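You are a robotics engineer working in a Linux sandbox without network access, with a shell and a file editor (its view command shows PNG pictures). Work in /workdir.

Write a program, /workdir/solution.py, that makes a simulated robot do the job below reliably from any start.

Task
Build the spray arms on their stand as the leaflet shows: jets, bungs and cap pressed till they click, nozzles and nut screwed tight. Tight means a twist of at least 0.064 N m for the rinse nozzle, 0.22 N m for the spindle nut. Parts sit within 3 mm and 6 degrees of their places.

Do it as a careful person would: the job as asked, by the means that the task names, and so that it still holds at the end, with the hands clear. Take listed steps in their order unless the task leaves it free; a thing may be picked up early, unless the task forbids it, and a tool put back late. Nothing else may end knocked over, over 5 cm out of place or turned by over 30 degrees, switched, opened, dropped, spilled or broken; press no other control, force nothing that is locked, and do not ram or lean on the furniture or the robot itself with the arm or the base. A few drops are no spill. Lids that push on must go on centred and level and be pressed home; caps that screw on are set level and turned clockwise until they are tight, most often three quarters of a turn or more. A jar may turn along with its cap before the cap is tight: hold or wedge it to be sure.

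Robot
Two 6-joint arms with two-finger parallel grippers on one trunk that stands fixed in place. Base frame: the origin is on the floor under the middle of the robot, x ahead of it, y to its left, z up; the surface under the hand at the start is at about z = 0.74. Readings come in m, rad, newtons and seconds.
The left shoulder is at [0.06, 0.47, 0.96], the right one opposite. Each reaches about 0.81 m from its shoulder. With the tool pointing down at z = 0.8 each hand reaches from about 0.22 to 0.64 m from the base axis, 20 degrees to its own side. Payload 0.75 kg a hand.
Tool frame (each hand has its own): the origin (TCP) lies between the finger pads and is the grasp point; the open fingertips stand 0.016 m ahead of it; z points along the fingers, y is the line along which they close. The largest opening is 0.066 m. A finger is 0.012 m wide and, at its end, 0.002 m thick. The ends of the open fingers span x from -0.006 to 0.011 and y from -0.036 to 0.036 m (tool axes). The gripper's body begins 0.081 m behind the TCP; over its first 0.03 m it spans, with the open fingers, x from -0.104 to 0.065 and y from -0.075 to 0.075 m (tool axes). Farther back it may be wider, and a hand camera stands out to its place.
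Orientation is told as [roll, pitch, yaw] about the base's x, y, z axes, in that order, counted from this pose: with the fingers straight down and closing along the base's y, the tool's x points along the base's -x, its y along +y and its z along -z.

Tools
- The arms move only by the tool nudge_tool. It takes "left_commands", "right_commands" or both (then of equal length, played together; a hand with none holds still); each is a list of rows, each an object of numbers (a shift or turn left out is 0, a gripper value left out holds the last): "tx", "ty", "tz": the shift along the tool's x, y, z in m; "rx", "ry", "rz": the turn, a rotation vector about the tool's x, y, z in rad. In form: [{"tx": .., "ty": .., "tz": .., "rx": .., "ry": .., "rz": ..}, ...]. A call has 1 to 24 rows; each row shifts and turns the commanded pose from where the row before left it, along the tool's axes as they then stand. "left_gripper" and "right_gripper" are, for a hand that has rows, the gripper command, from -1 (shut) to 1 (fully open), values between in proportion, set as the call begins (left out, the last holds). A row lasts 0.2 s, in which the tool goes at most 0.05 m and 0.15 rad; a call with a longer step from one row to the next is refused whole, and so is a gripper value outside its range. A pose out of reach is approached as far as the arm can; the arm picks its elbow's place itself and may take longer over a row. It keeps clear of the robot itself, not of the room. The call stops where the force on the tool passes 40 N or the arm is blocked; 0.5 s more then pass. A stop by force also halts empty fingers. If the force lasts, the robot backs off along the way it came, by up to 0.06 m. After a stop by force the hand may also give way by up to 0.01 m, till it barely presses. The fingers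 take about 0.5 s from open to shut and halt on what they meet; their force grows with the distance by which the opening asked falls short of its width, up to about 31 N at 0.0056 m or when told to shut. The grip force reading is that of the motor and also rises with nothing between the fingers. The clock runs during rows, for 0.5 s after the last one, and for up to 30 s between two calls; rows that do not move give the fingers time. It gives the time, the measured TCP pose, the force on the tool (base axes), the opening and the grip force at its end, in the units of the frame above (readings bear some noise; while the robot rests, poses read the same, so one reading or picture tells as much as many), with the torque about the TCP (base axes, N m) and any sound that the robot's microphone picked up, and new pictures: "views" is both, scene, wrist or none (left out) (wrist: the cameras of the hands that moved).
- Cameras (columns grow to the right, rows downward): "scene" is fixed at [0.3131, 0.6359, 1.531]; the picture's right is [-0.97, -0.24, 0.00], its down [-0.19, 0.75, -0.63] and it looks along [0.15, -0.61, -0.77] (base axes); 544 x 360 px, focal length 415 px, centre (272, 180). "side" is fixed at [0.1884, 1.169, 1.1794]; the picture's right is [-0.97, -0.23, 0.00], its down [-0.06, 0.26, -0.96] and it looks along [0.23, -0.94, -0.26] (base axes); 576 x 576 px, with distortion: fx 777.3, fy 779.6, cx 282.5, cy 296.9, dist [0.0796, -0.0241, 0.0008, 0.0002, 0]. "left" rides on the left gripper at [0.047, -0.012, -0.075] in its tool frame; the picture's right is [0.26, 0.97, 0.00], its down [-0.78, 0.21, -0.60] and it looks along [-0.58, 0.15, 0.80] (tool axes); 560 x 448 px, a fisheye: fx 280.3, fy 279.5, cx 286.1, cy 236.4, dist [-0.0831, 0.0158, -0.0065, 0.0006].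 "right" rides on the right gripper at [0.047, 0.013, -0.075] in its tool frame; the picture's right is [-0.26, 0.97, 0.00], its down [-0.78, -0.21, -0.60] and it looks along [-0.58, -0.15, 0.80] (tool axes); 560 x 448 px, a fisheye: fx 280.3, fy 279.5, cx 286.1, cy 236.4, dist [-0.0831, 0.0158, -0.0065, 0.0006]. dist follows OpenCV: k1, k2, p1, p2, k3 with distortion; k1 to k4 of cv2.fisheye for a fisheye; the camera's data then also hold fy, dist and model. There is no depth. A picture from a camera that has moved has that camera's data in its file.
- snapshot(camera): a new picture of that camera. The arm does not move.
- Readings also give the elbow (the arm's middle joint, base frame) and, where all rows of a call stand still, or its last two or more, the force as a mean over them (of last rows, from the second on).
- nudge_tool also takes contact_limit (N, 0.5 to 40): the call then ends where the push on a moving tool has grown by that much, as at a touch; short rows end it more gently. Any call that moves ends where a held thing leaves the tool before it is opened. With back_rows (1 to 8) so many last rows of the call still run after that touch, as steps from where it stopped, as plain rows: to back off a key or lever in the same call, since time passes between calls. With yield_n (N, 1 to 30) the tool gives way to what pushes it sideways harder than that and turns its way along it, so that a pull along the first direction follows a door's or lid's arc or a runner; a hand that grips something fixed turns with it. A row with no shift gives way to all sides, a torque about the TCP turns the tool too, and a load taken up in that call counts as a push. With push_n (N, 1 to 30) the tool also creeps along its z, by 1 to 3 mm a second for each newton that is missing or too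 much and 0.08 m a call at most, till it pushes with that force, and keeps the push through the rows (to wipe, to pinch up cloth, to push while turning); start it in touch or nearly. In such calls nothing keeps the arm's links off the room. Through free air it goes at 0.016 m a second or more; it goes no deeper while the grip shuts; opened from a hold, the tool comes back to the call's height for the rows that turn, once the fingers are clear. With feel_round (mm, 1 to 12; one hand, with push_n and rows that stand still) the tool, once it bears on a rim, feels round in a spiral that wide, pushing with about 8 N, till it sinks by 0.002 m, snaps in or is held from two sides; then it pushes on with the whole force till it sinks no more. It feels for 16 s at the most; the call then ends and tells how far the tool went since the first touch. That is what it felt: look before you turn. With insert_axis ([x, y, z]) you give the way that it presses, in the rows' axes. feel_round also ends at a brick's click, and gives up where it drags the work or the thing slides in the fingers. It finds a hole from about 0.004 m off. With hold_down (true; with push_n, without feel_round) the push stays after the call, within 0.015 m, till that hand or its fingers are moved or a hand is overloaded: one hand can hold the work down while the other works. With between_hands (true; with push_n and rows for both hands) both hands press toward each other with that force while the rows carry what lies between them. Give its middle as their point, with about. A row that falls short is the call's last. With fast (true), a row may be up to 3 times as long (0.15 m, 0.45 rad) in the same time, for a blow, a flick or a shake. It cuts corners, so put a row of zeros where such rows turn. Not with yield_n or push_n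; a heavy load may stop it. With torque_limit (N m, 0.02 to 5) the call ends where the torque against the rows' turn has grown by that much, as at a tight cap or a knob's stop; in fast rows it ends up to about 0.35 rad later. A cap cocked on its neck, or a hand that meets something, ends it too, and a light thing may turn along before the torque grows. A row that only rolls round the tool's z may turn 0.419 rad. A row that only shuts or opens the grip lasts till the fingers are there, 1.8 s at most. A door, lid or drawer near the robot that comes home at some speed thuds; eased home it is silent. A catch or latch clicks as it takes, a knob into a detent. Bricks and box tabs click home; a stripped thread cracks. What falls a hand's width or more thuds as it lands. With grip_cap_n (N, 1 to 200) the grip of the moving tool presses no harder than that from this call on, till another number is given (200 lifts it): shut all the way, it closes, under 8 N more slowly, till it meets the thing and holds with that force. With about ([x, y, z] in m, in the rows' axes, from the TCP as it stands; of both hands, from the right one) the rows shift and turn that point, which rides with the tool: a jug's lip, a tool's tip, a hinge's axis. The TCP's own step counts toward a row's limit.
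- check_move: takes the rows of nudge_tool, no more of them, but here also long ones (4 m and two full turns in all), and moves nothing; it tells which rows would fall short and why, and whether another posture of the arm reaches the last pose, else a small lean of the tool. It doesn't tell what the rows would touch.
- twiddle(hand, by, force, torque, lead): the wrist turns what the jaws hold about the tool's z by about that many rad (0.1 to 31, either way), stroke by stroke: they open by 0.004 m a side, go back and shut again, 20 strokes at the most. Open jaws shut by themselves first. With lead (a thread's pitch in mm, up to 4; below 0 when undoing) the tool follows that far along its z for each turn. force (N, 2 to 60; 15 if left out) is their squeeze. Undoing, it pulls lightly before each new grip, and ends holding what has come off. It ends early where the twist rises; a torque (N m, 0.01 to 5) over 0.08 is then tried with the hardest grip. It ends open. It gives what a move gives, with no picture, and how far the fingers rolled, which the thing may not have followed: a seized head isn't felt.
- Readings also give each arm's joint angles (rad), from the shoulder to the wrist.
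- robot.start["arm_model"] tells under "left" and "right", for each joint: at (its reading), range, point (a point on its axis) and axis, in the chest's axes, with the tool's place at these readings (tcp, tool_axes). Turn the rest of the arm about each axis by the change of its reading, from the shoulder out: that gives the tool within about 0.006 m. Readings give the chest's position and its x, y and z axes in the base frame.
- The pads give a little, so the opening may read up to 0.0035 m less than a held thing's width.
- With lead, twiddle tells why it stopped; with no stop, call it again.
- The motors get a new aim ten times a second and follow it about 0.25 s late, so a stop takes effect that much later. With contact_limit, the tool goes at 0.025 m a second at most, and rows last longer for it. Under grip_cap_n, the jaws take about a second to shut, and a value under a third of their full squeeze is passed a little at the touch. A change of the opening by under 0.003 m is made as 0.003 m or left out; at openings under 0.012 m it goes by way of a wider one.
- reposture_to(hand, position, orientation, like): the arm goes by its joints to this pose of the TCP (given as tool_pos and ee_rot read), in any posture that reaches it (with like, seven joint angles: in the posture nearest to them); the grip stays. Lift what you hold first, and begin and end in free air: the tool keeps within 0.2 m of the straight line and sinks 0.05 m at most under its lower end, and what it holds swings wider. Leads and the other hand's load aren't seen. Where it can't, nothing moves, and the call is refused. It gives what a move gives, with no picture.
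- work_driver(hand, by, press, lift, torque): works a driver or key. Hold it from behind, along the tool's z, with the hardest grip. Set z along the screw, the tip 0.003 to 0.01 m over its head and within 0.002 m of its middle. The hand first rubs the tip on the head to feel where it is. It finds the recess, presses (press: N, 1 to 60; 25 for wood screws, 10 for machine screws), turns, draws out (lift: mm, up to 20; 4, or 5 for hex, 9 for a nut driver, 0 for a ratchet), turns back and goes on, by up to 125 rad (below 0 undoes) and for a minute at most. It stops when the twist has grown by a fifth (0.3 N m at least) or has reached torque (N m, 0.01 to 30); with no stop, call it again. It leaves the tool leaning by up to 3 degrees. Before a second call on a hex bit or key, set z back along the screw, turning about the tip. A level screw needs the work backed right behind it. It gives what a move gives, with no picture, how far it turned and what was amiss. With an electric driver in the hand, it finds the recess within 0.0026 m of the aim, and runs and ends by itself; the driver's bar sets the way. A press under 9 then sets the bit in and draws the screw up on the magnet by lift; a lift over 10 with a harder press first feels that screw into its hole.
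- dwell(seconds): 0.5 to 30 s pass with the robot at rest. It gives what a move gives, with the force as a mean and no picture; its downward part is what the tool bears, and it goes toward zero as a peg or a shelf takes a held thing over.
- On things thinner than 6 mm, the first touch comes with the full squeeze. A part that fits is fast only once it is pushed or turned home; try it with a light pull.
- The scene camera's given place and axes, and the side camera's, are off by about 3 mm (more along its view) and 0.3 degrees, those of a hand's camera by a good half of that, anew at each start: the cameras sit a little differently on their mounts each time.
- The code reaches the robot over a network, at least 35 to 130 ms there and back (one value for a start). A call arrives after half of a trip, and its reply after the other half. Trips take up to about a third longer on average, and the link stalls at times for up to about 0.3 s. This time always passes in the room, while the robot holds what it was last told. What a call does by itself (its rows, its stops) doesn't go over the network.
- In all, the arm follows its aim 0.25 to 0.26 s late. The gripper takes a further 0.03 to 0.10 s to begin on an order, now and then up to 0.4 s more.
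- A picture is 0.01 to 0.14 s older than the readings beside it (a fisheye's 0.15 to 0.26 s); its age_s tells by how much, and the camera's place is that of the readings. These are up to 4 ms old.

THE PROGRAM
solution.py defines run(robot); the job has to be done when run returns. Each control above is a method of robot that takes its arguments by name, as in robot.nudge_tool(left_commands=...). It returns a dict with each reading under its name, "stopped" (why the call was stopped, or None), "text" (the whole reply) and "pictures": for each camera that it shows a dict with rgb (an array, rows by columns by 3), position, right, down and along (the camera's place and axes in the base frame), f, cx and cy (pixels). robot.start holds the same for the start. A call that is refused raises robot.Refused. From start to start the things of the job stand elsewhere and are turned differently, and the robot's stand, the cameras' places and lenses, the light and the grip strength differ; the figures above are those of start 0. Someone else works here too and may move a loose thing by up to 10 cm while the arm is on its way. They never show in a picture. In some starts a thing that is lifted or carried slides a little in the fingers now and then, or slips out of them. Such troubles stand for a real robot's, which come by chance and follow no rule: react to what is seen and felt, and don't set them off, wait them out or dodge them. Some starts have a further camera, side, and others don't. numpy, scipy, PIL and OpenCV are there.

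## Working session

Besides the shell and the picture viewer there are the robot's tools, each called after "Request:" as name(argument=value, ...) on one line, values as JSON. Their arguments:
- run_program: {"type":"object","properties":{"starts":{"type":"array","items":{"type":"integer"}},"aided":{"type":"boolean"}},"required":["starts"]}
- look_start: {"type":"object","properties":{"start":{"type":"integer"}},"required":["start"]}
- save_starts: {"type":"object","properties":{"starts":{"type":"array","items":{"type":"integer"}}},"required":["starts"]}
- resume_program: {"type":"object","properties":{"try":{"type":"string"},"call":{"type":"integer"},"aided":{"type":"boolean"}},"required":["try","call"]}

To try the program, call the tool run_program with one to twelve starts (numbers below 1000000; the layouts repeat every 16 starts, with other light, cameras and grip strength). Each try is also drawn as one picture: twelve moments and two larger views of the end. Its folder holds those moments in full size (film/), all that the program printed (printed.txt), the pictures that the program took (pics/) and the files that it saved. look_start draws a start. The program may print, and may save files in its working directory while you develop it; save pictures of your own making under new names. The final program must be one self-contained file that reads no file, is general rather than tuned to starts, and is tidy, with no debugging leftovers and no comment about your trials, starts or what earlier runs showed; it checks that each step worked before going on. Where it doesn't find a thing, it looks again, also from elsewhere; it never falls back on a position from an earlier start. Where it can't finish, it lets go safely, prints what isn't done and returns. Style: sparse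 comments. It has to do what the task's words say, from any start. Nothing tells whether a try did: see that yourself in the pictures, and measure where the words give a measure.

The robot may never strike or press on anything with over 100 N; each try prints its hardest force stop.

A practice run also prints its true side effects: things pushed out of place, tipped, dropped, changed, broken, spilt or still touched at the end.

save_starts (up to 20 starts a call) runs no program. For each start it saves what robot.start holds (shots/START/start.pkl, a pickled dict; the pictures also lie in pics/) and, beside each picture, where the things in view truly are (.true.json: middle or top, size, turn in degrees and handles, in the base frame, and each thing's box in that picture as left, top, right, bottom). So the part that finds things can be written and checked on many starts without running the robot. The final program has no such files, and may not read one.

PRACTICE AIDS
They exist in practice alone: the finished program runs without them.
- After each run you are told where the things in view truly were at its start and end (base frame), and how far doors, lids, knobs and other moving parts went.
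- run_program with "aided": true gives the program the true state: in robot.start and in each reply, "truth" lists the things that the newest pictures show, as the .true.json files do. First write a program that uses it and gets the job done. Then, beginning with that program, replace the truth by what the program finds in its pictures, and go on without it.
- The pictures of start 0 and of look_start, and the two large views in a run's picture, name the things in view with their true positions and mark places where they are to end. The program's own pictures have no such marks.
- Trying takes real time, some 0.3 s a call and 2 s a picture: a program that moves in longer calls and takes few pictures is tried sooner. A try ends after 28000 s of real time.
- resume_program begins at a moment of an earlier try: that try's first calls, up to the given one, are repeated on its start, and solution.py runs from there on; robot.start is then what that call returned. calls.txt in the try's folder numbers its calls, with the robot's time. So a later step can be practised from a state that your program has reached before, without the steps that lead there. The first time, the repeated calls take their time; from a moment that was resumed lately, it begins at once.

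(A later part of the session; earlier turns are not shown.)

```bash
cd /workdir && cat runs/019_start9/log.txt | cut -c1-200; tail -1 runs/019_start9/calls.txt
```

```text
back off [-0.1 -0.8  0.4] F [-3.7 -5.2 -0.3] T -0.01 w 28.5 g 0.0 lead5 -7  time: 556.8
shut 12 off [0.4 0.5 0.9] F [-1.2 -1.6  0.7] T -0.02 w 17.9 g 8.4 lead5 -2  time: 557.8
 turn off [-0.3  0.2  0.6] F [-2.3 -4.   4.2] T 0.00 w 18.3 g 8.2 lead5 9  time: 559.6
back off [-0.1 -0.6  0.1] F [-2.9 -5.   0.4] T -0.00 w 29.3 g 0.0 lead5 -3  time: 562.2
shut 12 off [-0.4 -0.4  0. ] F [-1.6 -2.4  0.9] T -0.00 w 17.9 g 10.7 lead5 2  time: 563.4
 turn off [-0.6  0.  -0. ] F [-1.9 -4.9  3.8] T 0.02 w 17.9 g 10.5 lead5 4  time: 565.4
back off [ 0.6 -0.9  0.3] F [-3.3 -5.2  0.8] T -0.02 w 28.9 g 0.1 lead5 -5  time: 568.3
shut 12 off [-0.  -0.6  0.8] F [-2.8 -4.4 -0.7] T -0.03 w 17.9 g 11.0 lead5 1  time: 569.3
 turn off [-0.4  0.2  0.3] F [-2.6 -5.1  3.9] T -0.01 w 17.9 g 10.6 lead5 6  time: 571.3
back off [ 0.9 -0.6  0.4] F [-3.9 -5.   0.1] T -0.02 w 28.9 g 0.0 lead5 -8  time: 573.9
shut 12 off [0.3 0.2 0.9] F [-1.8 -2.8  1.6] T -0.00 w 17.9 g 10.4 lead5 5  time: 575.0
 turn off [-0.5  0.4  0.4] F [-1.9 -4.8  3.5] T 0.03 w 17.9 g 10.4 lead5 6  time: 576.9
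back off [ 0.4  0.5 -0.5] F [-2.7 -3.7  0.4] T -0.01 w 28.9 g 0.1 lead5 -10  time: 579.7
shut 12 off [ 0.3  1.5 -0.6] F [ 1.5 -0.3  6. ] T 0.02 w 17.9 g 8.2 lead5 2  time: 580.7
 turn off [ 0.1 -0.1 -0.8] F [-1.8 -4.   3.8] T 0.02 w 17.9 g 8.0 lead5 9  time: 582.5
  see 0.85 608 [ 0.08  0.91 -1.29 -6.71  0.7  -0.78 -0.42  0.63  3.9  -0.96  0.39  3.49  0.04 -0.66]
  find nozzle 0.93 81 [  0.07  -0.05   1.91  -0.02 -10.21  -0.01]
  see 0.76 587 [ 0.9   1.31 -0.42  0.2   1.44 -1.05 -0.21  0.09  1.9   0.   -0.1  -4.98  0.33 -1.06]
  find nozzle 0.91 78 [ 0.09  0.08 -0.17 12.13 -5.91  0.  ]
(0.827, -103.0, 0)
back off [ 0.2  1.  -0.6] F [ 3.1  3.4 -0.7] T -0.02 w 29.3 g 0.1 lead5 -9 (0.827, -103.0, 0) time: 593.6
shut 6 off [-0.4  0.8 -0.4] F [1.4 1.  1.1] T -0.06 w 18.3 g 5.4 lead5 -4 (0.827, -103.0, 0) time: 595.3
 turn off [-0.4 -0.3 -2.2] F [-2.  -2.3  2. ] T 0.05 w 18.3 g 6.5 lead5 13 (0.826, -127.0, 0) time: 596.8
 turn off [-0.6 -0.3 -1.8] F [2.5 3.6 0.2] T 0.07 w 18.3 g 6.5 lead5 16 (0.826, -128.0, 0) time: 598.2
 turn off [ 0.6 -0.1 -2.7] F [3.  2.5 0. ] T 0.07 w 18.3 g 6.6 lead5 13 (0.826, -128.0, 0) time: 599.6
back off [ 1.6  1.4 -0.6] F [ 2.4  3.2 -1.9] T -0.01 w 29.3 g 0.1 lead5 -2 (0.827, -128.0, 0) time: 603.4
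shut 6 off [ 0.  -0.1 -0.4] F [3.8 3.8 0.1] T -0.02 w 17.9 g 7.0 lead5 2 (0.827, -128.0, 0) time: 605.2
 turn off [-0.3 -0.4 -1.8] F [-0.9 -1.   2.3] T 0.10 w 18.3 g 8.3 lead5 22 (0.826, -135.0, 0) time: 606.6
 turn off [ 0.  -0.  -2.1] F [3.1 3.4 0.7] T 0.07 w 18.3 g 7.0 lead5 19 (0.826, -136.0, 0) time: 608.1
 turn off [ 0.3 -0.9 -2.8] F [ 3.   3.3 -0.2] T 0.18 w 18.3 g 7.8 lead5 22 (0.826, -136.0, 0) time: 609.5
back off [ 0.3  1.4 -1.5] F [ 3.8  3.6 -1.1] T -0.02 w 29.3 g 0.1 lead5 -6 (0.826, -135.0, 0) time: 613.4
shut 10 off [-0.4  1.   0.4] F [ 3.6  3.6 -0.5] T 0.03 w 17.9 g 8.0 lead5 1 (0.826, -135.0, 0) time: 615.2
 turn off [-0.3  0.7 -2.3] F [-0.8 -0.3  1.6] T 0.14 w 18.3 g 8.9 lead5 16 (0.826, -136.0, 0) time: 616.6
 turn off [ 0.8  0.1 -2.6] F [ 5.4  4.5 -0.1] T 0.08 w 18.3 g 8.7 lead5 14 (0.826, -136.0, 0) time: 618.0
 turn off [-0.8  0.2 -2.9] F [2.5 2.2 0. ] T 0.16 w 18.3 g 8.5 lead5 20 (0.826, -136.0, 0) time: 619.4
back off [ 1.2  1.4 -1.3] F [ 3.7  3.9 -1.4] T -0.05 w 29.3 g 0.0 lead5 -4 (0.826, -135.0, 0) time: 623.3
shut 10 off [ 0.6  1.  -1. ] F [2.3 2.8 0.1] T -0.02 w 17.9 g 8.3 lead5 -1 (0.827, -135.0, 0) time: 624.3
 turn off [-0.3  0.  -2.7] F [-2.7 -2.8  2. ] T 0.15 w 18.3 g 8.6 lead5 22 (0.826, -136.0, 0) time: 625.7
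 turn off [-0.8  0.4 -2.2] F [ 3.1  3.7 -0.5] T 0.10 w 18.3 g 8.5 lead5 14 (0.826, -136.0, 0) time: 627.1
 turn off [ 1.7 -0.9 -2.9] F [2.3 2.3 0.3] T 0.14 w 18.3 g 8.3 lead5 23 (0.826, -136.0, 0) time: 628.5
back off [ 0.9  0.1 -2.1] F [ 3.3  4.  -1.6] T -0.03 w 29.3 g 0.1 lead5 -1 (0.826, -135.0, 0) time: 632.3
shut 15 off [ 0.4  0.3 -1.1] F [1.8 2.4 0.6] T -0.08 w 17.9 g 10.6 lead5 2 (0.827, -135.0, 0) time: 634.1
 turn off [-0.1  0.2 -2.5] F [-2.4 -2.4  3.6] T 0.12 w 17.9 g 13.1 lead5 17 (0.826, -136.0, 0) time: 636.1
 turn off [-1.2 -0.1 -2.8] F [3.1 3.7 0.6] T 0.16 w 17.9 g 13.9 lead5 20 (0.826, -136.0, 0) time: 637.5
 turn off [ 1.4 -0.6 -2.8] F [3.9 2.9 0.1] T 0.17 w 17.9 g 13.5 lead5 25 (0.826, -136.0, 0) time: 638.9
back off [ 0.9  1.5 -2.3] F [ 2.8  2.6 -0.8] T -0.02 w 28.9 g 0.0 lead5 -4 (0.826, -136.0, 0) time: 642.8
shut 15 off [-0.   0.6  0.2] F [ 1.8  3.4 -0.6] T 0.01 w 17.9 g 10.7 lead5 2 (0.827, -136.0, 0) time: 644.6
 turn off [-0.2  0.2 -1.9] F [-1.3 -1.3  1.6] T 0.13 w 17.9 g 11.1 lead5 19 (0.826, -136.0, 0) time: 646.5
 turn off [-0.6 -0.3 -1.7] F [ 2.   2.3 -0.1] T 0.13 w 17.9 g 11.3 lead5 19 (0.826, -136.0, 0) time: 647.9
 turn off [ 0.5 -1.  -2.9] F [ 2.6  1.6 -0.2] T 0.14 w 17.9 g 11.1 lead5 29 (0.826, -136.0, 0) time: 649.3
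back off [ 1.   0.6 -2.9] F [ 1.3  0.6 -1.7] T -0.02 w 28.9 g 0.1 lead5 -6 (0.826, -135.0, 0) time: 653.2
shut 22 off [-0.7 -0.1  1.5] F [ 5.4  5.1 -1.1] T -0.02 w 17.9 g 16.6 lead5 -2 (0.827, -136.0, 0) time: 655.8
 turn off [-0.   1.3 -1.8] F [-3.5 -2.   3.8] T 0.14 w 17.9 g 16.5 lead5 26 (0.826, -136.0, 0) time: 657.2
 turn off [ 1.2  0.4 -2. ] F [3.2 1.2 0.3] T 0.14 w 17.9 g 16.4 lead5 22 (0.826, -136.0, 0) time: 658.6
 turn off [ 0.5 -1.  -2.9] F [ 2.6  2.4 -0.8] T 0.18 w 17.9 g 16.2 lead5 24 (0.826, -136.0, 0) time: 660.1
back off [ 1.5  0.6 -2.6] F [ 3.1  3.3 -1.4] T -0.00 w 28.9 g 0.0 lead5 -5 (0.826, -135.0, 0) time: 664.0
shut 31 off [-0.9  0.4 -1.2] F [ 4.   4.1 -0.2] T -0.03 w 17.5 g 22.7 lead5 1 (0.826, -135.0, 0) time: 665.8
 turn off [-0.1  0.7 -2.9] F [-2.8 -2.1  5.1] T 0.23 w 17.5 g 22.8 lead5 33 (0.826, -136.0, 0) time: 667.2
 turn off [-0.3 -0.4 -3.1] F [2.9 2.5 0.6] T 0.18 w 17.5 g 22.3 lead5 28 (0.826, -136.0, 0) time: 668.6
 turn off [-0.8  0.4 -2.9] F [2.1 1.8 1.3] T 0.21 w 17.5 g 22.0 lead5 34 (0.826, -136.0, 0) time: 670.1
back off [ 1.8  0.9 -2.6] F [ 2.7  3.8 -1.4] T -0.00 w 28.9 g 0.0 lead5 -1 (0.826, -135.0, 0) time: 673.9
shut 31 off [ 0.7 -0.1 -0.2] F [2.7 1.9 0.1] T -0.03 w 17.5 g 22.2 lead5 -3 (0.827, -135.0, 0) time: 675.7
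 turn off [-0.   1.5 -2.2] F [-2.6 -2.9  3.4] T 0.18 w 17.5 g 22.5 lead5 25 (0.826, -136.0, 0) time: 677.1
 turn off [ 0.6  0.6 -2.4] F [4.  3.1 2.6] T 0.19 w 17.5 g 22.1 lead5 28 (0.826, -136.0, 0) time: 678.6
 turn off [-0.9  0.7 -2.8] F [2.9 1.8 1. ] T 0.26 w 17.5 g 22.7 lead5 36 (0.826, -136.0, 0) time: 680.0
329 681.0 s nudge_tool
```

```bash
cd /workdir && ls && wc -l src/*.py exp/*.py
```

```text
build.py
cal1.py
cal2.py
cal3.py
cal4.py
cal5.py
cal6.py
cal7.py
cal8.py
calib0.pkl
calib13.pkl
calib9.pkl
dev.py
exp
feas.py
fing.pkl
fing.py
fing2.py
fing3.py
geo.py
kin.py
mont.py
pics
plot.py
poses.pkl
runs
shots
solution.py
src
start0
t1.py
t2.py
t3.py
t4.py
t5.py
t6.py
t7.py
t8.py
tr.py
und.py
v
vis0.py
zoom.py
   79 src/a_base.py
   82 src/b_shape.py
  207 src/c_eye.py
   51 src/d_chain.py
  167 src/e_arm.py
   87 src/f_models.py
   65 src/g_cal.py
   38 exp/common.py
   32 exp/e1.py
   19 exp/e2.py
   41 exp/e3.py
   27 exp/e4.py
   25 exp/e5.py
   34 exp/e6.py
   21 exp/e7.py
   15 exp/e8.py
   11 exp/e9.py
  165 exp/tools.py
 1166 total
```

```bash
cd /workdir && cat src/a_base.py src/b_shape.py src/c_eye.py
```

```text
"""Builds the spray arm set on its stand, in the order of the leaflet."""
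import cv2
import numpy as np
from scipy import ndimage
from scipy.spatial.transform import Rotation

MM = 1e-3
DEG = np.pi / 180
TABLE = 0.74
EX, EY, EZ = np.eye(3)
DOWN = np.diag([-1.0, 1.0, -1.0])
norm = np.linalg.norm


def unit(v):
    return v / (norm(v, axis=-1, keepdims=True) + 1e-12)


def turn(v):
    return cv2.Rodrigues(np.asarray(v, float))[0]


def turn_of(R):
    return Rotation.from_matrix(R).as_rotvec()


def nearest_turn(M):
    U, _, V = np.linalg.svd(M)
    return U @ V


def turn_between(a, b):
    c = np.cross(a, b)
    if norm(c) < 1e-9:
        return np.eye(3) if a @ b > 0 else turn(np.pi * unit(np.cross(a, [0.6, 0.8, 0.01])))
    return turn(unit(c) * np.arctan2(norm(c), a @ b))


def frame(p=(0, 0, 0), R=None):
    T = np.eye(4)
    T[:3, 3] = p
    if R is not None:
        T[:3, :3] = R
    return T


def flat(x, y, z, yaw):
    return frame((x, y, z), turn(EZ * yaw))


def inv(T):
    return frame(-T[:3, :3].T @ T[:3, 3], T[:3, :3].T)


def apply(T, P):
    return np.asarray(P) @ T[:3, :3].T + T[:3, 3]


def moved(T, d):
    """T shifted by d[:3] and turned by d[3:] about its own origin, in the outer axes."""
    return frame(T[:3, 3] + d[:3], turn(d[3:]) @ T[:3, :3])


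def gap(A, B):
    return np.r_[A[:3, 3] - B[:3, 3], turn_of(A[:3, :3] @ B[:3, :3].T)]


def heading(v):
    return np.arctan2(v[1], v[0])


def along(a):
    return np.array([np.cos(a), np.sin(a), 0.0])


def wrap(a, period=2 * np.pi):
    return (a + period / 2) % period - period / 2


class Shape:
    """A thing's edges (to fit to pictures) and its solids (which hide edges), in its own frame."""

    def __init__(self):
        self.points, self.tangents, self.weights = np.zeros((0, 3)), np.zeros((0, 3)), np.zeros(0)
        self.limbs, self.boxes, self.drums = [], [], []

    def add(self, points, tangents, weight):
        self.points = np.vstack([self.points, points])
        self.tangents = np.vstack([self.tangents, tangents])
        self.weights = np.r_[self.weights, np.broadcast_to(weight, len(points))]

    def line(self, a, b, step=4 * MM, weight=1.0):
        a, b = np.array(a, float), np.array(b, float)
        n = max(1, int(round(norm(b - a) / step)))
        self.add(a + np.outer((np.arange(n) + 0.5) / n, b - a), np.tile(unit(b - a), (n, 1)), weight)

    def path(self, corners, **how):
        for a, b in zip(corners, corners[1:]):
            self.line(a, b, **how)

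    def circle(self, r, z, at=(0, 0), n=24, weight=1.0, arc=(0, 2 * np.pi)):
        a = arc[0] + (np.arange(n) + 0.5) * (arc[1] - arc[0]) / n
        c, s = np.cos(a), np.sin(a)
        self.add(np.c_[at[0] + r * c, at[1] + r * s, np.full(n, z)], np.c_[-s, c, 0 * a], weight)

    def drum(self, r0, z0, r1, z1, at=(0, 0), n=6, weight=1.0):
        self.drums.append((at[0], at[1], min(r0, r1), z0, z1))
        if n:
            self.limbs.append((at[0], at[1], r0, z0, r1, z1, n, weight))

    def box(self, lo, hi):
        self.boxes.append((np.minimum(lo, hi), np.maximum(lo, hi)))

    def with_parts(self, parts):
        """A copy that also holds upright round shapes, given with their places."""
        s = Shape()
        s.boxes = self.boxes
        for shape, (x, y, z) in [(self, (0, 0, 0))] + list(parts):
            s.add(shape.points + (x, y, z), shape.tangents, shape.weights)
            s.drums += [(a + x, b + y, r, z0 + z, z1 + z) for a, b, r, z0, z1 in shape.drums]
            s.limbs += [(a + x, b + y, r0, z0 + z, r1, z1 + z, n, w) for a, b, r0, z0, r1, z1, n, w in shape.limbs]
        return s

    def edges(self, eye):
        """Edge points, their directions and weights, as seen from the point eye."""
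        P, D, W = [self.points], [self.tangents], [self.weights]
        for x, y, r0, z0, r1, z1, n, weight in self.limbs:
            d = np.hypot(eye[0] - x, eye[1] - y)
            c = (r0 + (r1 - r0) * (eye[2] - z0) / (z1 - z0)) / max(d, 1e-6)
            if abs(c) > 0.9:
                continue
            for side in (-1, 1):
                u = along(np.arctan2(eye[1] - y, eye[0] - x) + side * np.arccos(c))
                a, b = u * r0 + (x, y, z0), u * r1 + (x, y, z1)
                P.append(a + np.outer((np.arange(n) + 0.5) / n, b - a))
                D.append(np.tile(unit(b - a), (n, 1)))
                W.append(np.full(n, weight))
        return np.vstack(P), np.vstack(D), np.concatenate(W)

    def hides(self, eye, P, grow=-0.15 * MM):
        """Which of the points lie behind one of the solids."""
        d = P - eye
        d = np.where(np.abs(d) < 1e-9, 1e-9, d)
        hidden = np.zeros(len(P), bool)
        for lo, hi in self.boxes:
            a, b = (lo - grow - eye) / d, (hi + grow - eye) / d
            t0, t1 = np.minimum(a, b).max(1), np.maximum(a, b).min(1)
            hidden |= (t0 < t1) & (t0 < 1) & (t1 > 0)
        A = d[:, 0] ** 2 + d[:, 1] ** 2
        for x, y, r, z0, z1 in self.drums:
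            ox, oy = eye[0] - x, eye[1] - y
            B = ox * d[:, 0] + oy * d[:, 1]
            disc = B * B - A * (ox * ox + oy * oy - (r + grow) ** 2)
            root = np.sqrt(np.maximum(disc, 0))
            a, b = (z0 - grow - eye[2]) / d[:, 2], (z1 + grow - eye[2]) / d[:, 2]
            t0 = np.maximum((-B - root) / A, np.minimum(a, b))
            t1 = np.minimum((-B + root) / A, np.maximum(a, b))
            hidden |= (disc > 0) & (t0 < t1) & (t0 < 1) & (t1 > 0)
        return hidden


FINGER = [np.array(piece) * MM for piece in (
    [(8.4, 0, 15.7), (-1.6, 0, 15.7), (8.4, 2.2, 15.7), (-1.6, 2.2, 15.7), (-26.5, 7, -54), (-26.5, 24, -54),
     (18.5, 5.4, -36), (17.5, 22.5, -31), (19, 6, -62), (19, 24, -62)],
    [(x, y, z) for y in (5.5, 24.5) for x, z in ((18, -35), (23, -39.5), (25.5, -45), (25, -52), (20, -58), (20, -85),
                                                   (-25, -85), (-25, -60))])]


class Eye:
    """A picture of a hand's fisheye camera. T is the camera's pose, mount its pose on the tool."""

    def __init__(self, picture, mount, opening):
        self.rgb = picture["rgb"].astype(np.float32)
        self.k = picture["dist"]
        self.f = np.array([picture["f"], picture["fy"]])
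        self.c = np.array([picture["cx"], picture["cy"]])
        self.size = np.array(self.rgb.shape[1::-1])
        self.tone = cv2.GaussianBlur(255 * ((self.rgb + 6) / 261) ** 0.7, (0, 0), 0.6)
        self.mount, self.opening = mount, opening
        self.T = None
        self.distances = None
        self.mask_fingers()

    def mask_fingers(self):
        w, h = self.size
        rim = np.zeros((h, w), np.uint8)
        cv2.circle(rim, tuple(int(round(c)) for c in self.c), int(0.985 * self.f[0]), 1, -1)
        rim[:2], rim[-2:], rim[:, :2], rim[:, -2:] = 0, 0, 0, 0
        fingers = np.zeros((h, w), np.uint8)
        t = np.linspace(0, 1, 12, endpoint=False)[None, :, None]
        for side in (-1, 1):
            for piece in FINGER:
                C = apply(inv(self.mount), (piece + EY * self.opening / 2) * (1, side, 1))
                C = C / np.maximum(C[:, 2:], 2 * MM) * (1, 1, 0) + EZ
                hull = C[cv2.convexHull(C[:, :2].astype(np.float32), returnPoints=False)[:, 0]]
                hull = unit(hull)
                outline = (hull[:, None] * (1 - t) + np.roll(hull, -1, 0)[:, None] * t).reshape(-1, 3)
                cv2.fillPoly(fingers, [np.round(self.pixels(outline)).astype(np.int32)], 1)
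        self.rim = rim > 0
        self.room = cv2.distanceTransform(rim & (1 - fingers), cv2.DIST_L2, 3)

    def pixels(self, C):
        r = np.hypot(C[:, 0], C[:, 1]) + 1e-12
        t = np.arctan2(r, C[:, 2])
        return C[:, :2] * (t * self.stretch(np.minimum(t, 1.5)) / r)[:, None] * self.f + self.c

    def stretch(self, t):
        t2, k = t * t, self.k
        return 1 + t2 * (k[0] + t2 * (k[1] + t2 * (k[2] + t2 * k[3])))

    def project(self, P):
        return self.pixels(apply(inv(self.T), np.atleast_2d(P)))

    def rays(self, uv):
        d = (np.atleast_2d(uv) - self.c) / self.f
        r = np.hypot(d[:, 0], d[:, 1]) + 1e-12
        t = r
        for _ in range(8):
            t = r / self.stretch(np.minimum(t, 1.5))
        return np.c_[d * (np.sin(t) / r)[:, None], np.cos(t)]

    def on_level(self, uv, z):
        d = self.rays(uv) @ self.T[:3, :3].T
        return self.T[:3, 3] + d * ((z - self.T[2, 3]) / np.minimum(d[:, 2], -1e-3))[:, None]

    @staticmethod
    def sample(image, uv):
        uv = np.asarray(uv, np.float32)
        grid = uv.reshape(len(uv), -1, 2)
        return cv2.remap(image, grid[..., 0], grid[..., 1], cv2.INTER_LINEAR).reshape(uv.shape[:-1] + image.shape[2:])

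    def clear(self, uv, margin=3.0):
        return self.sample(self.room, uv) > margin if len(uv) else np.zeros(0, bool)

    def edge_distances(self):
        """For eight edge directions, each pixel's distance from the nearest edge of about that direction."""
        if self.distances is None:
            smooth = cv2.GaussianBlur(self.tone, (0, 0), 0.8)
            gx, gy = cv2.Sobel(smooth, cv2.CV_32F, 1, 0), cv2.Sobel(smooth, cv2.CV_32F, 0, 1)
            best = (gx * gx + gy * gy).argmax(2)[..., None]
            gx, gy = (np.take_along_axis(g, best, 2)[..., 0] for g in (gx, gy))
            edge = cv2.Canny(gx.astype(np.int16), gy.astype(np.int16), 22, 48, L2gradient=True) > 0
            edge &= self.room > 2
            angle = np.arctan2(gy, gx)
            self.distances = np.array([
                cv2.distanceTransform((~(edge & (np.abs(wrap(angle - b * np.pi / 8, np.pi)) < 0.3))).astype(np.uint8),
                                      cv2.DIST_L2, 3) for b in range(8)])
        return self.distances

    def crossings(self, uv, normal, reach):
        """Offsets along the normals at which the colour changes most, and how strongly."""
        s = np.arange(-reach - 1, reach + 1.01, 0.5)
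        line = uv[:, None] + normal[:, None] * s[None, :, None]
        side = (normal[:, ::-1] * (-1, 1))[:, None]
        profile = sum(self.sample(self.tone, line + k * side) for k in (-1, 0, 1)) / 3
        g = norm(profile[:, 2:] - profile[:, :-2], axis=2)
        a, b, c = g[:, :-2], g[:, 1:-1], g[:, 2:]
        peak = np.where((b >= a) & (b > c) & (self.sample(self.room, line[:, 2:-2]) > 1.5), b, 0)
        top = np.argsort(-peak, 1)[:, :3]
        offset = s[2:-2] + 0.25 * (a - c) / np.minimum(a - 2 * b + c, -1e-6)
        return np.take_along_axis(offset, top, 1), np.take_along_axis(peak, top, 1)


class Sight:
    """The visible edges of a shape in a picture; pose(x) is the shape's pose in the camera's frame."""

    def __init__(self, eye, shape, pose, covers=lambda x: ()):
        self.eye, self.shape, self.pose, self.covers = eye, shape, pose, covers

    def select(self, x):
        T = self.pose(x)
        origin = inv(T)[:3, 3]
        P, D, W = self.shape.edges(origin)
        C = apply(T, P)
        uv = self.eye.pixels(C)
        keep = self.eye.clear(uv) & (C[:, 2] > 5 * MM)
        keep[keep] = ~self.shape.hides(origin, P[keep])
        for shape, U in self.covers(x):
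            U = inv(U)
            keep[keep] = ~shape.hides(U[:3, 3], apply(U, C[keep]), 0.6 * MM)
        t = self.eye.pixels(apply(T, P + 1e-4 * D)) - uv
        keep &= norm(t, axis=1) * norm(C, axis=1) > 0.15 * 1e-4 * self.eye.f[0]
        self.P, self.weight, self.normal = P[keep], W[keep], unit(t[keep])[:, ::-1] * (1, -1)
        return len(self.P)

    def pixels(self, x):
        return self.eye.pixels(apply(self.pose(x), self.P))

    def slopes(self, x, steps):
        uv = self.pixels(x)
        return uv, np.stack([(self.pixels(x + d) - uv) / norm(d) for d in np.diag(steps)], 2)


class Fit:
    """Lays the edges of shapes on pictures. The unknowns x start at zero and have the given spread."""

    def __init__(self, sights, spread):
        self.sights = sights
        self.prior = np.diag(np.square(spread)) if np.ndim(spread) == 1 else spread
        self.steps = np.full(len(self.prior), 1e-5)
        self.x = np.zeros(len(self.prior))
        self.cov, self.share, self.count, self.rms = self.prior, 0.0, 0, np.inf

    def search(self, rounds=2, tries=2500):
        """Rough search over the whole spread."""
        rng = np.random.default_rng(0)
        information = np.linalg.inv(self.prior)
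        root = np.linalg.cholesky(self.prior)
        for k in range(rounds):
            terms = []
            for s in self.sights:
                if s.select(self.x):
                    pick = rng.permutation(len(s.P))[:160]
                    uv, J = s.slopes(self.x, self.steps)
                    bins = np.round(np.arctan2(s.normal[:, 1], s.normal[:, 0]) * 8 / np.pi).astype(int) % 8
                    terms.append((s.eye, uv[pick], J[pick].astype(np.float32), bins[pick],
                                  s.weight[pick] * len(s.P) / len(pick)))
            if not terms:
                return self
            total = sum(t[4].sum() for t in terms)
            X = self.x + rng.standard_normal((tries, len(self.x))) @ root.T * (1.0 if k == 0 else 0.35)
            X[0] = self.x
            for cap in (9, 6, 4, 3, 2.5):
                cost = 0.0015 * np.einsum("ij,jk,ik->i", X, information, X)
                for eye, uv, J, bins, weight in terms:
                    at = uv[:, :, None] + 0.5 + J @ (X - self.x).T.astype(np.float32)
                    u = np.clip(at[:, 0], 0, eye.size[0] - 1).astype(int)
                    v = np.clip(at[:, 1], 0, eye.size[1] - 1).astype(int)
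                    d = np.minimum(eye.edge_distances()[bins[:, None], v, u] / cap, 1)
                    cost = cost + weight @ np.where(eye.room[v, u] > 2, d, 0.75) / total
                best = X[np.argsort(cost)[:25]]
                local = np.cov(best.T) + 0.002 * self.prior
                noise = rng.standard_normal((tries // 3, len(self.x))) @ np.linalg.cholesky(np.atleast_2d(local)).T
                X = np.vstack([best, best[rng.integers(0, 25, len(noise))] + 0.4 * noise])
            self.x = best[0]
        return self

    def refine(self, reaches=(5, 3, 2)):
        information = np.linalg.inv(self.prior)
        for reach in reaches:
            seen = [s for s in self.sights if s.select(self.x)]
            if not seen:
                self.share, self.count = 0.0, 0
                return self
            found = []
            for s in seen:
                uv, J = s.slopes(self.x, self.steps)
                found.append((np.einsum("ij,ijk->ik", s.normal, J), s.weight, *s.eye.crossings(uv, s.normal, reach)))
            J, weight, offset, strength = (np.concatenate(part) for part in zip(*found))
            rows, step = np.arange(len(J)), np.zeros(len(self.x))
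            for scale in np.geomspace(0.7 * reach, max(0.22 * reach, 0.5), 5):
                miss = offset - (J @ step)[:, None]
                pick = (np.minimum(strength, 60) / (1 + (miss / scale) ** 2)).argmax(1)
                r, g = miss[rows, pick], strength[rows, pick]
                w = weight * np.clip((g - 3) / 12, 0, 1) / (1 + (r / scale) ** 2) ** 2 / max(scale, 0.8) ** 2
                H = J.T @ (J * w[:, None]) + information
                step = step + np.linalg.solve(H, J.T @ (w * r) - information @ (self.x + step))
            self.x = self.x + step
            hit = (np.abs(r) < 1.0) & (g > 5)
            self.cov, self.count = np.linalg.inv(H), int(hit.sum())
            self.share = float(weight @ hit / weight.sum())
            self.rms = float(np.sqrt(np.mean(r[hit] ** 2))) if hit.any() else np.inf
            self.hits = np.split(hit, np.cumsum([len(s.P) for s in seen])[:-1])
            for s, h in zip(seen, self.hits):
                s.hit = h
        return self
```

```bash
cd /workdir && cat src/d_chain.py src/e_arm.py
```

```text
class Chain:
    """An arm's geometry. Joints: heading, upper arm from upright, elbow, forearm roll, wrist pitch, wrist roll."""

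    LOW = np.array([-2.9, -1.5, 0.3, -2.9, -1.7, -2.95])
    HIGH = np.array([2.9, 1.38, 2.8, 2.9, 2.14, 2.95])

    def __init__(self, model, chest):
        point = np.array(model["point"])
        self.shoulder = point[1] + chest
        self.upper, self.fore = norm(point[3] - point[1]), norm(point[5] - point[3])
        self.hand = norm(model["tcp"] - point[5])
        self.used = [i for i, (low, high) in enumerate(model["range"]) if high > low]
        q = self.joints(frame(model["tcp"] + chest, nearest_turn(np.array(model["tool_axes"]).T)), np.zeros(6))
        self.signs = np.sign((self.links(q)[1] * np.array(model["axis"])[self.used]).sum(1))
        self.zero = q - self.signs * np.array(model["at"])[self.used]

    def from_readings(self, angles):
        return self.zero + self.signs * np.array(angles)[self.used]

    def links(self, q):
        R, p, axes, points = np.eye(3), self.shoulder, [], []
        for angle, axis, length in zip(q, (EZ, EY, EY, EZ, EY, EZ), (0, self.upper, self.fore, 0, 0, self.hand)):
            axes.append(R @ axis)
            points.append(p)
            R = R @ turn(axis * angle)
            p = p + R[:, 2] * length
        return frame(p, R), np.array(axes), np.array(points)

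    def pose(self, q):
        return self.links(q)[0]

    def jacobian(self, q, at=None):
        T, axes, points = self.links(q)
        return np.vstack([np.cross(axes, (T[:3, 3] if at is None else at) - points).T, axes.T])

    def joints(self, T, near=None):
        d = T[:3, 3] - self.hand * T[:3, 2] - self.shoulder
        bend = np.arccos(np.clip((d @ d - self.upper ** 2 - self.fore ** 2) / (2 * self.upper * self.fore), -1, 1))
        lift = np.arctan2(np.hypot(d[0], d[1]), d[2]) - np.arctan2(self.fore * np.sin(bend),
                                                                   self.upper + self.fore * np.cos(bend))
        M = turn(-EY * (lift + bend)) @ turn(-EZ * heading(d)) @ T[:3, :3]
        roll, pitch = np.arctan2(M[1, 2], M[0, 2]), np.arccos(np.clip(M[2, 2], -1, 1))
        spin = np.arctan2(M[2, 1], -M[2, 0])
        if near is not None and abs(wrap(roll - near[3])) > np.pi / 2:
            roll, pitch, spin = wrap(roll + np.pi), -pitch, wrap(spin + np.pi)
        return np.array([heading(d), lift, bend, roll, pitch, spin])

    def slack(self, q):
        return min((q - self.LOW).min(), (self.HIGH - q).min())


class Trouble(Exception):
    """A step did not work out."""


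class Arm:
    """Moves a hand to true poses, allowing for the calibration and for the joints' friction."""

    BAND = np.array([1.9, 2.3, 7.0, 2.5, 3.8, 3.0]) * 1e-3
    SAG = np.array([0, 0.0395, 0.030, 0.06, 0.06, 0])
    STIFFNESS = np.array([68.0, 270.0, 220.0, 60.0, 130.0, 12.0])

    def __init__(self, robot, side):
        self.robot, self.side = robot, side
        self.chain = Chain(robot.start["arm_model"][side], np.array(robot.start["chest position"]))
        self.offsets, self.trim = np.zeros(6), np.eye(4)
        self.take(robot.start)
        picture = robot.start["pictures"][side]
        self.mount = inv(self.reading) @ camera_pose(picture)
        self.aim, self.bias, self.lean = self.q.copy(), np.zeros(6), np.zeros(6)
        self.weight = 0.0

    def take(self, reply):
        side, self.reply = self.side, reply
        self.reading = frame(reply[side + "_tool_pos"],
                             Rotation.from_euler("xyz", reply[side + "_ee_rot"]).as_matrix() @ DOWN)
        q = self.chain.from_readings(reply[side + "_joint angles"])
        J = self.chain.jacobian(q)
        noise = np.diag([0.25] * 3 + [1.2] * 3) ** 2
        self.q = q + J.T @ np.linalg.solve(J @ J.T + noise, gap(self.reading, self.chain.pose(q)))
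        self.opening = reply[side + "_grip_width"]

    def pose_at(self, q):
        return self.chain.pose(q + self.offsets) @ self.trim

    @property
    def pose(self):
        return self.pose_at(self.q)

    def eye(self):
        eye = Eye(self.reply["pictures"][self.side], self.mount, self.opening)
        eye.T = self.pose @ self.mount
        return eye

    def joints(self, T, near=None):
        return self.chain.joints(T @ inv(self.trim), np.zeros(6) if near is None else near) - self.offsets

    def give(self, q, force, point=(0, 0, 0)):
        """How far the joints' aims have to lead for a point of the tool to push with this force."""
        return force @ self.chain.jacobian(q, apply(self.chain.pose(q), point))[:3] / self.STIFFNESS

    def friction(self, q):
        """The middle and the half width of the band of leads within which the joints stay at rest."""
        T = self.chain.pose(q)
        lead = self.SAG * self.chain.jacobian(q, T[:3, 3] - 0.12 * T[:3, 2])[2]
        if self.weight:
            lead = lead + self.give(q, EZ * self.weight)
        return lead + self.bias, self.BAND + np.abs(lead) * (0, 0.6, 0, 0, 0, 0)

    def lead(self, q):
        return self.friction(q)[0]

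    def sync(self):
        """Makes the commanded pose a known one again, without moving."""
        self.aim, self.lean = self.q + self.lead(self.q), np.zeros(6)
        T = self.chain.pose(self.aim)
        self.take(self.robot.reposture_to(
            hand=self.side, position=T[:3, 3].tolist(), like=list(self.reply[self.side + "_joint angles"]),
            orientation=Rotation.from_matrix(T[:3, :3] @ DOWN).as_euler("xyz").tolist()))

    def send(self, aims, opening=None, look=False, **more):
        """Plays the joint aims, one to a row."""
        if opening is not None:
            more[self.side + "_gripper"] = float(np.clip(opening / (33 * MM) - 1, -1, 1))
        rows, last = [], self.chain.pose(self.aim)
        for q in aims:
            T = self.chain.pose(q)
            step = inv(last) @ T
            rows.append(dict(zip(("tx", "ty", "tz", "rx", "ry", "rz"),
                                 np.r_[step[:3, 3], turn_of(step[:3, :3])].tolist())))
            last = T
        self.sounds = ""
        for first in range(0, len(rows), 24):
            views = {"views": "wrist"} if look and first + 24 >= len(rows) else {}
            self.take(self.robot.nudge_tool(**{self.side + "_commands": rows[first:first + 24]}, **more, **views))
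            self.sounds += str(self.reply.get("heard") or "")
            if self.reply["stopped"]:
                self.aim, self.lean = self.q + self.lead(self.q), np.zeros(6)
                raise Trouble(f"the {self.side} arm was stopped: {self.reply['stopped']}")
        self.aim = aims[-1]

    def follow(self, path, rest=0, learn=True, push=0.0, **more):
        """Goes through the joint positions. Each aim leads by the dead band on the side that the joint moves to."""
        aims, last, begin = [], self.q, self.q
        lead, band = self.friction(self.q)
        lean = np.clip((self.aim - self.q - lead) / band, -1, 1)
        for q in path:
            lean = np.clip(lean + (q - last) / 0.0005, -1, 1)
            lead, band = self.friction(q)
            aims.append(q + lead + lean * band + (self.give(q, -EZ * push) if push else 0))
            last = q
        self.send(split(self.chain, self.aim, aims, 2.9 if more.get("fast") else 1) + aims[-1:] * rest, **more)
        self.lean = lean
        if learn:
            ran = (np.abs(lean) == 1) & ((self.q - begin) * lean > 0.002)
            self.bias += np.where(ran, 0.08 * np.clip(path[-1] - self.q, -0.01, 0.01), 0)

    def line(self, goal, speed=0.03, start=None):
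        start = self.pose if start is None else start
        d, path, q = gap(goal, start), [], self.q
        for s in eased(max(norm(d[:3]), 0.25 * norm(d[3:])), speed):
            q = self.joints(moved(start, d * s), q)
            path.append(q)
        return path

    def arc(self, goal, speed=0.044, start=None):
        start = self.q if start is None else start
        d = self.joints(goal) - start
        size = max(norm(goal[:3, 3] - self.pose_at(start)[:3, 3]), 0.33 * np.abs(d[:5]).max(), 0.25 * abs(d[5]))
        return [start + d * s for s in eased(size, speed)]

    def creep(self, point, shift, rows=1, **more):
        """Shifts a point of the tool a little with the three big joints; the wrist, which sticks, stays at rest."""
        J = self.chain.jacobian(self.q + self.offsets, apply(self.pose, point))[:3, :3]
        dq = np.r_[np.linalg.solve(J, shift), 0, 0, 0]
        way = np.sign(dq) * (np.abs(dq) > 0.0005)
        lead, band = self.friction(self.q)
        slack = self.q + lead + way * band - self.aim
        start = self.aim + np.where(way * slack > 0, slack, 0) * np.where(way != self.lean, 1, 0.5)
        self.send([start + dq * np.abs(way) * (k + 1) / rows for k in range(rows)], **more)
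        self.lean = np.where(way != 0, way, self.lean)

    def settle(self, point, goal, tolerance=(0.6 * MM, 1.2 * MM), tries=6):
        """Brings a point of the tool to the goal, within a level and an upright tolerance."""
        for k in range(tries + 1):
            miss = goal - apply(self.pose, point)
            if k == tries or (norm(miss[:2]) < tolerance[0] and abs(miss[2]) < tolerance[1]):
                return miss
            self.creep(point, miss * (0.8, 0.8, 0.8 if abs(miss[2]) > 0.6 * tolerance[1] else 0))

    def grip(self, opening, rest=0, **more):
        self.send([self.aim] * (1 + rest), opening, **more)


def camera_pose(picture):
    return frame(picture["position"], nearest_turn(np.array([picture["right"], picture["down"], picture["along"]]).T))


def eased(length, speed):
    """Shares of a way, one to a row, that slow down toward its end."""
    left, step = [0.0], max(0.2 * speed, min(speed, 1.5 * MM))
    while left[-1] + 1.3 * step < length:
        left.append(left[-1] + step)
        step = min(2.5 * step, speed)
    return [1 - d / max(length, 1e-9) for d in left[::-1]]


def split(chain, start, aims, scale=1):
    """The aims, with more of them put in where a step is too long for one row."""
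    out = []
    for q in aims:
        d = gap(chain.pose(q), chain.pose(start))
        n = int(max(norm(d[:3]) / 0.045, norm(d[3:]) / 0.135, np.abs(q - start).max() / 0.2) / scale) + 1
        out += [start + (q - start) * (k + 1) / n for k in range(n)]
        start = q
    return out
```

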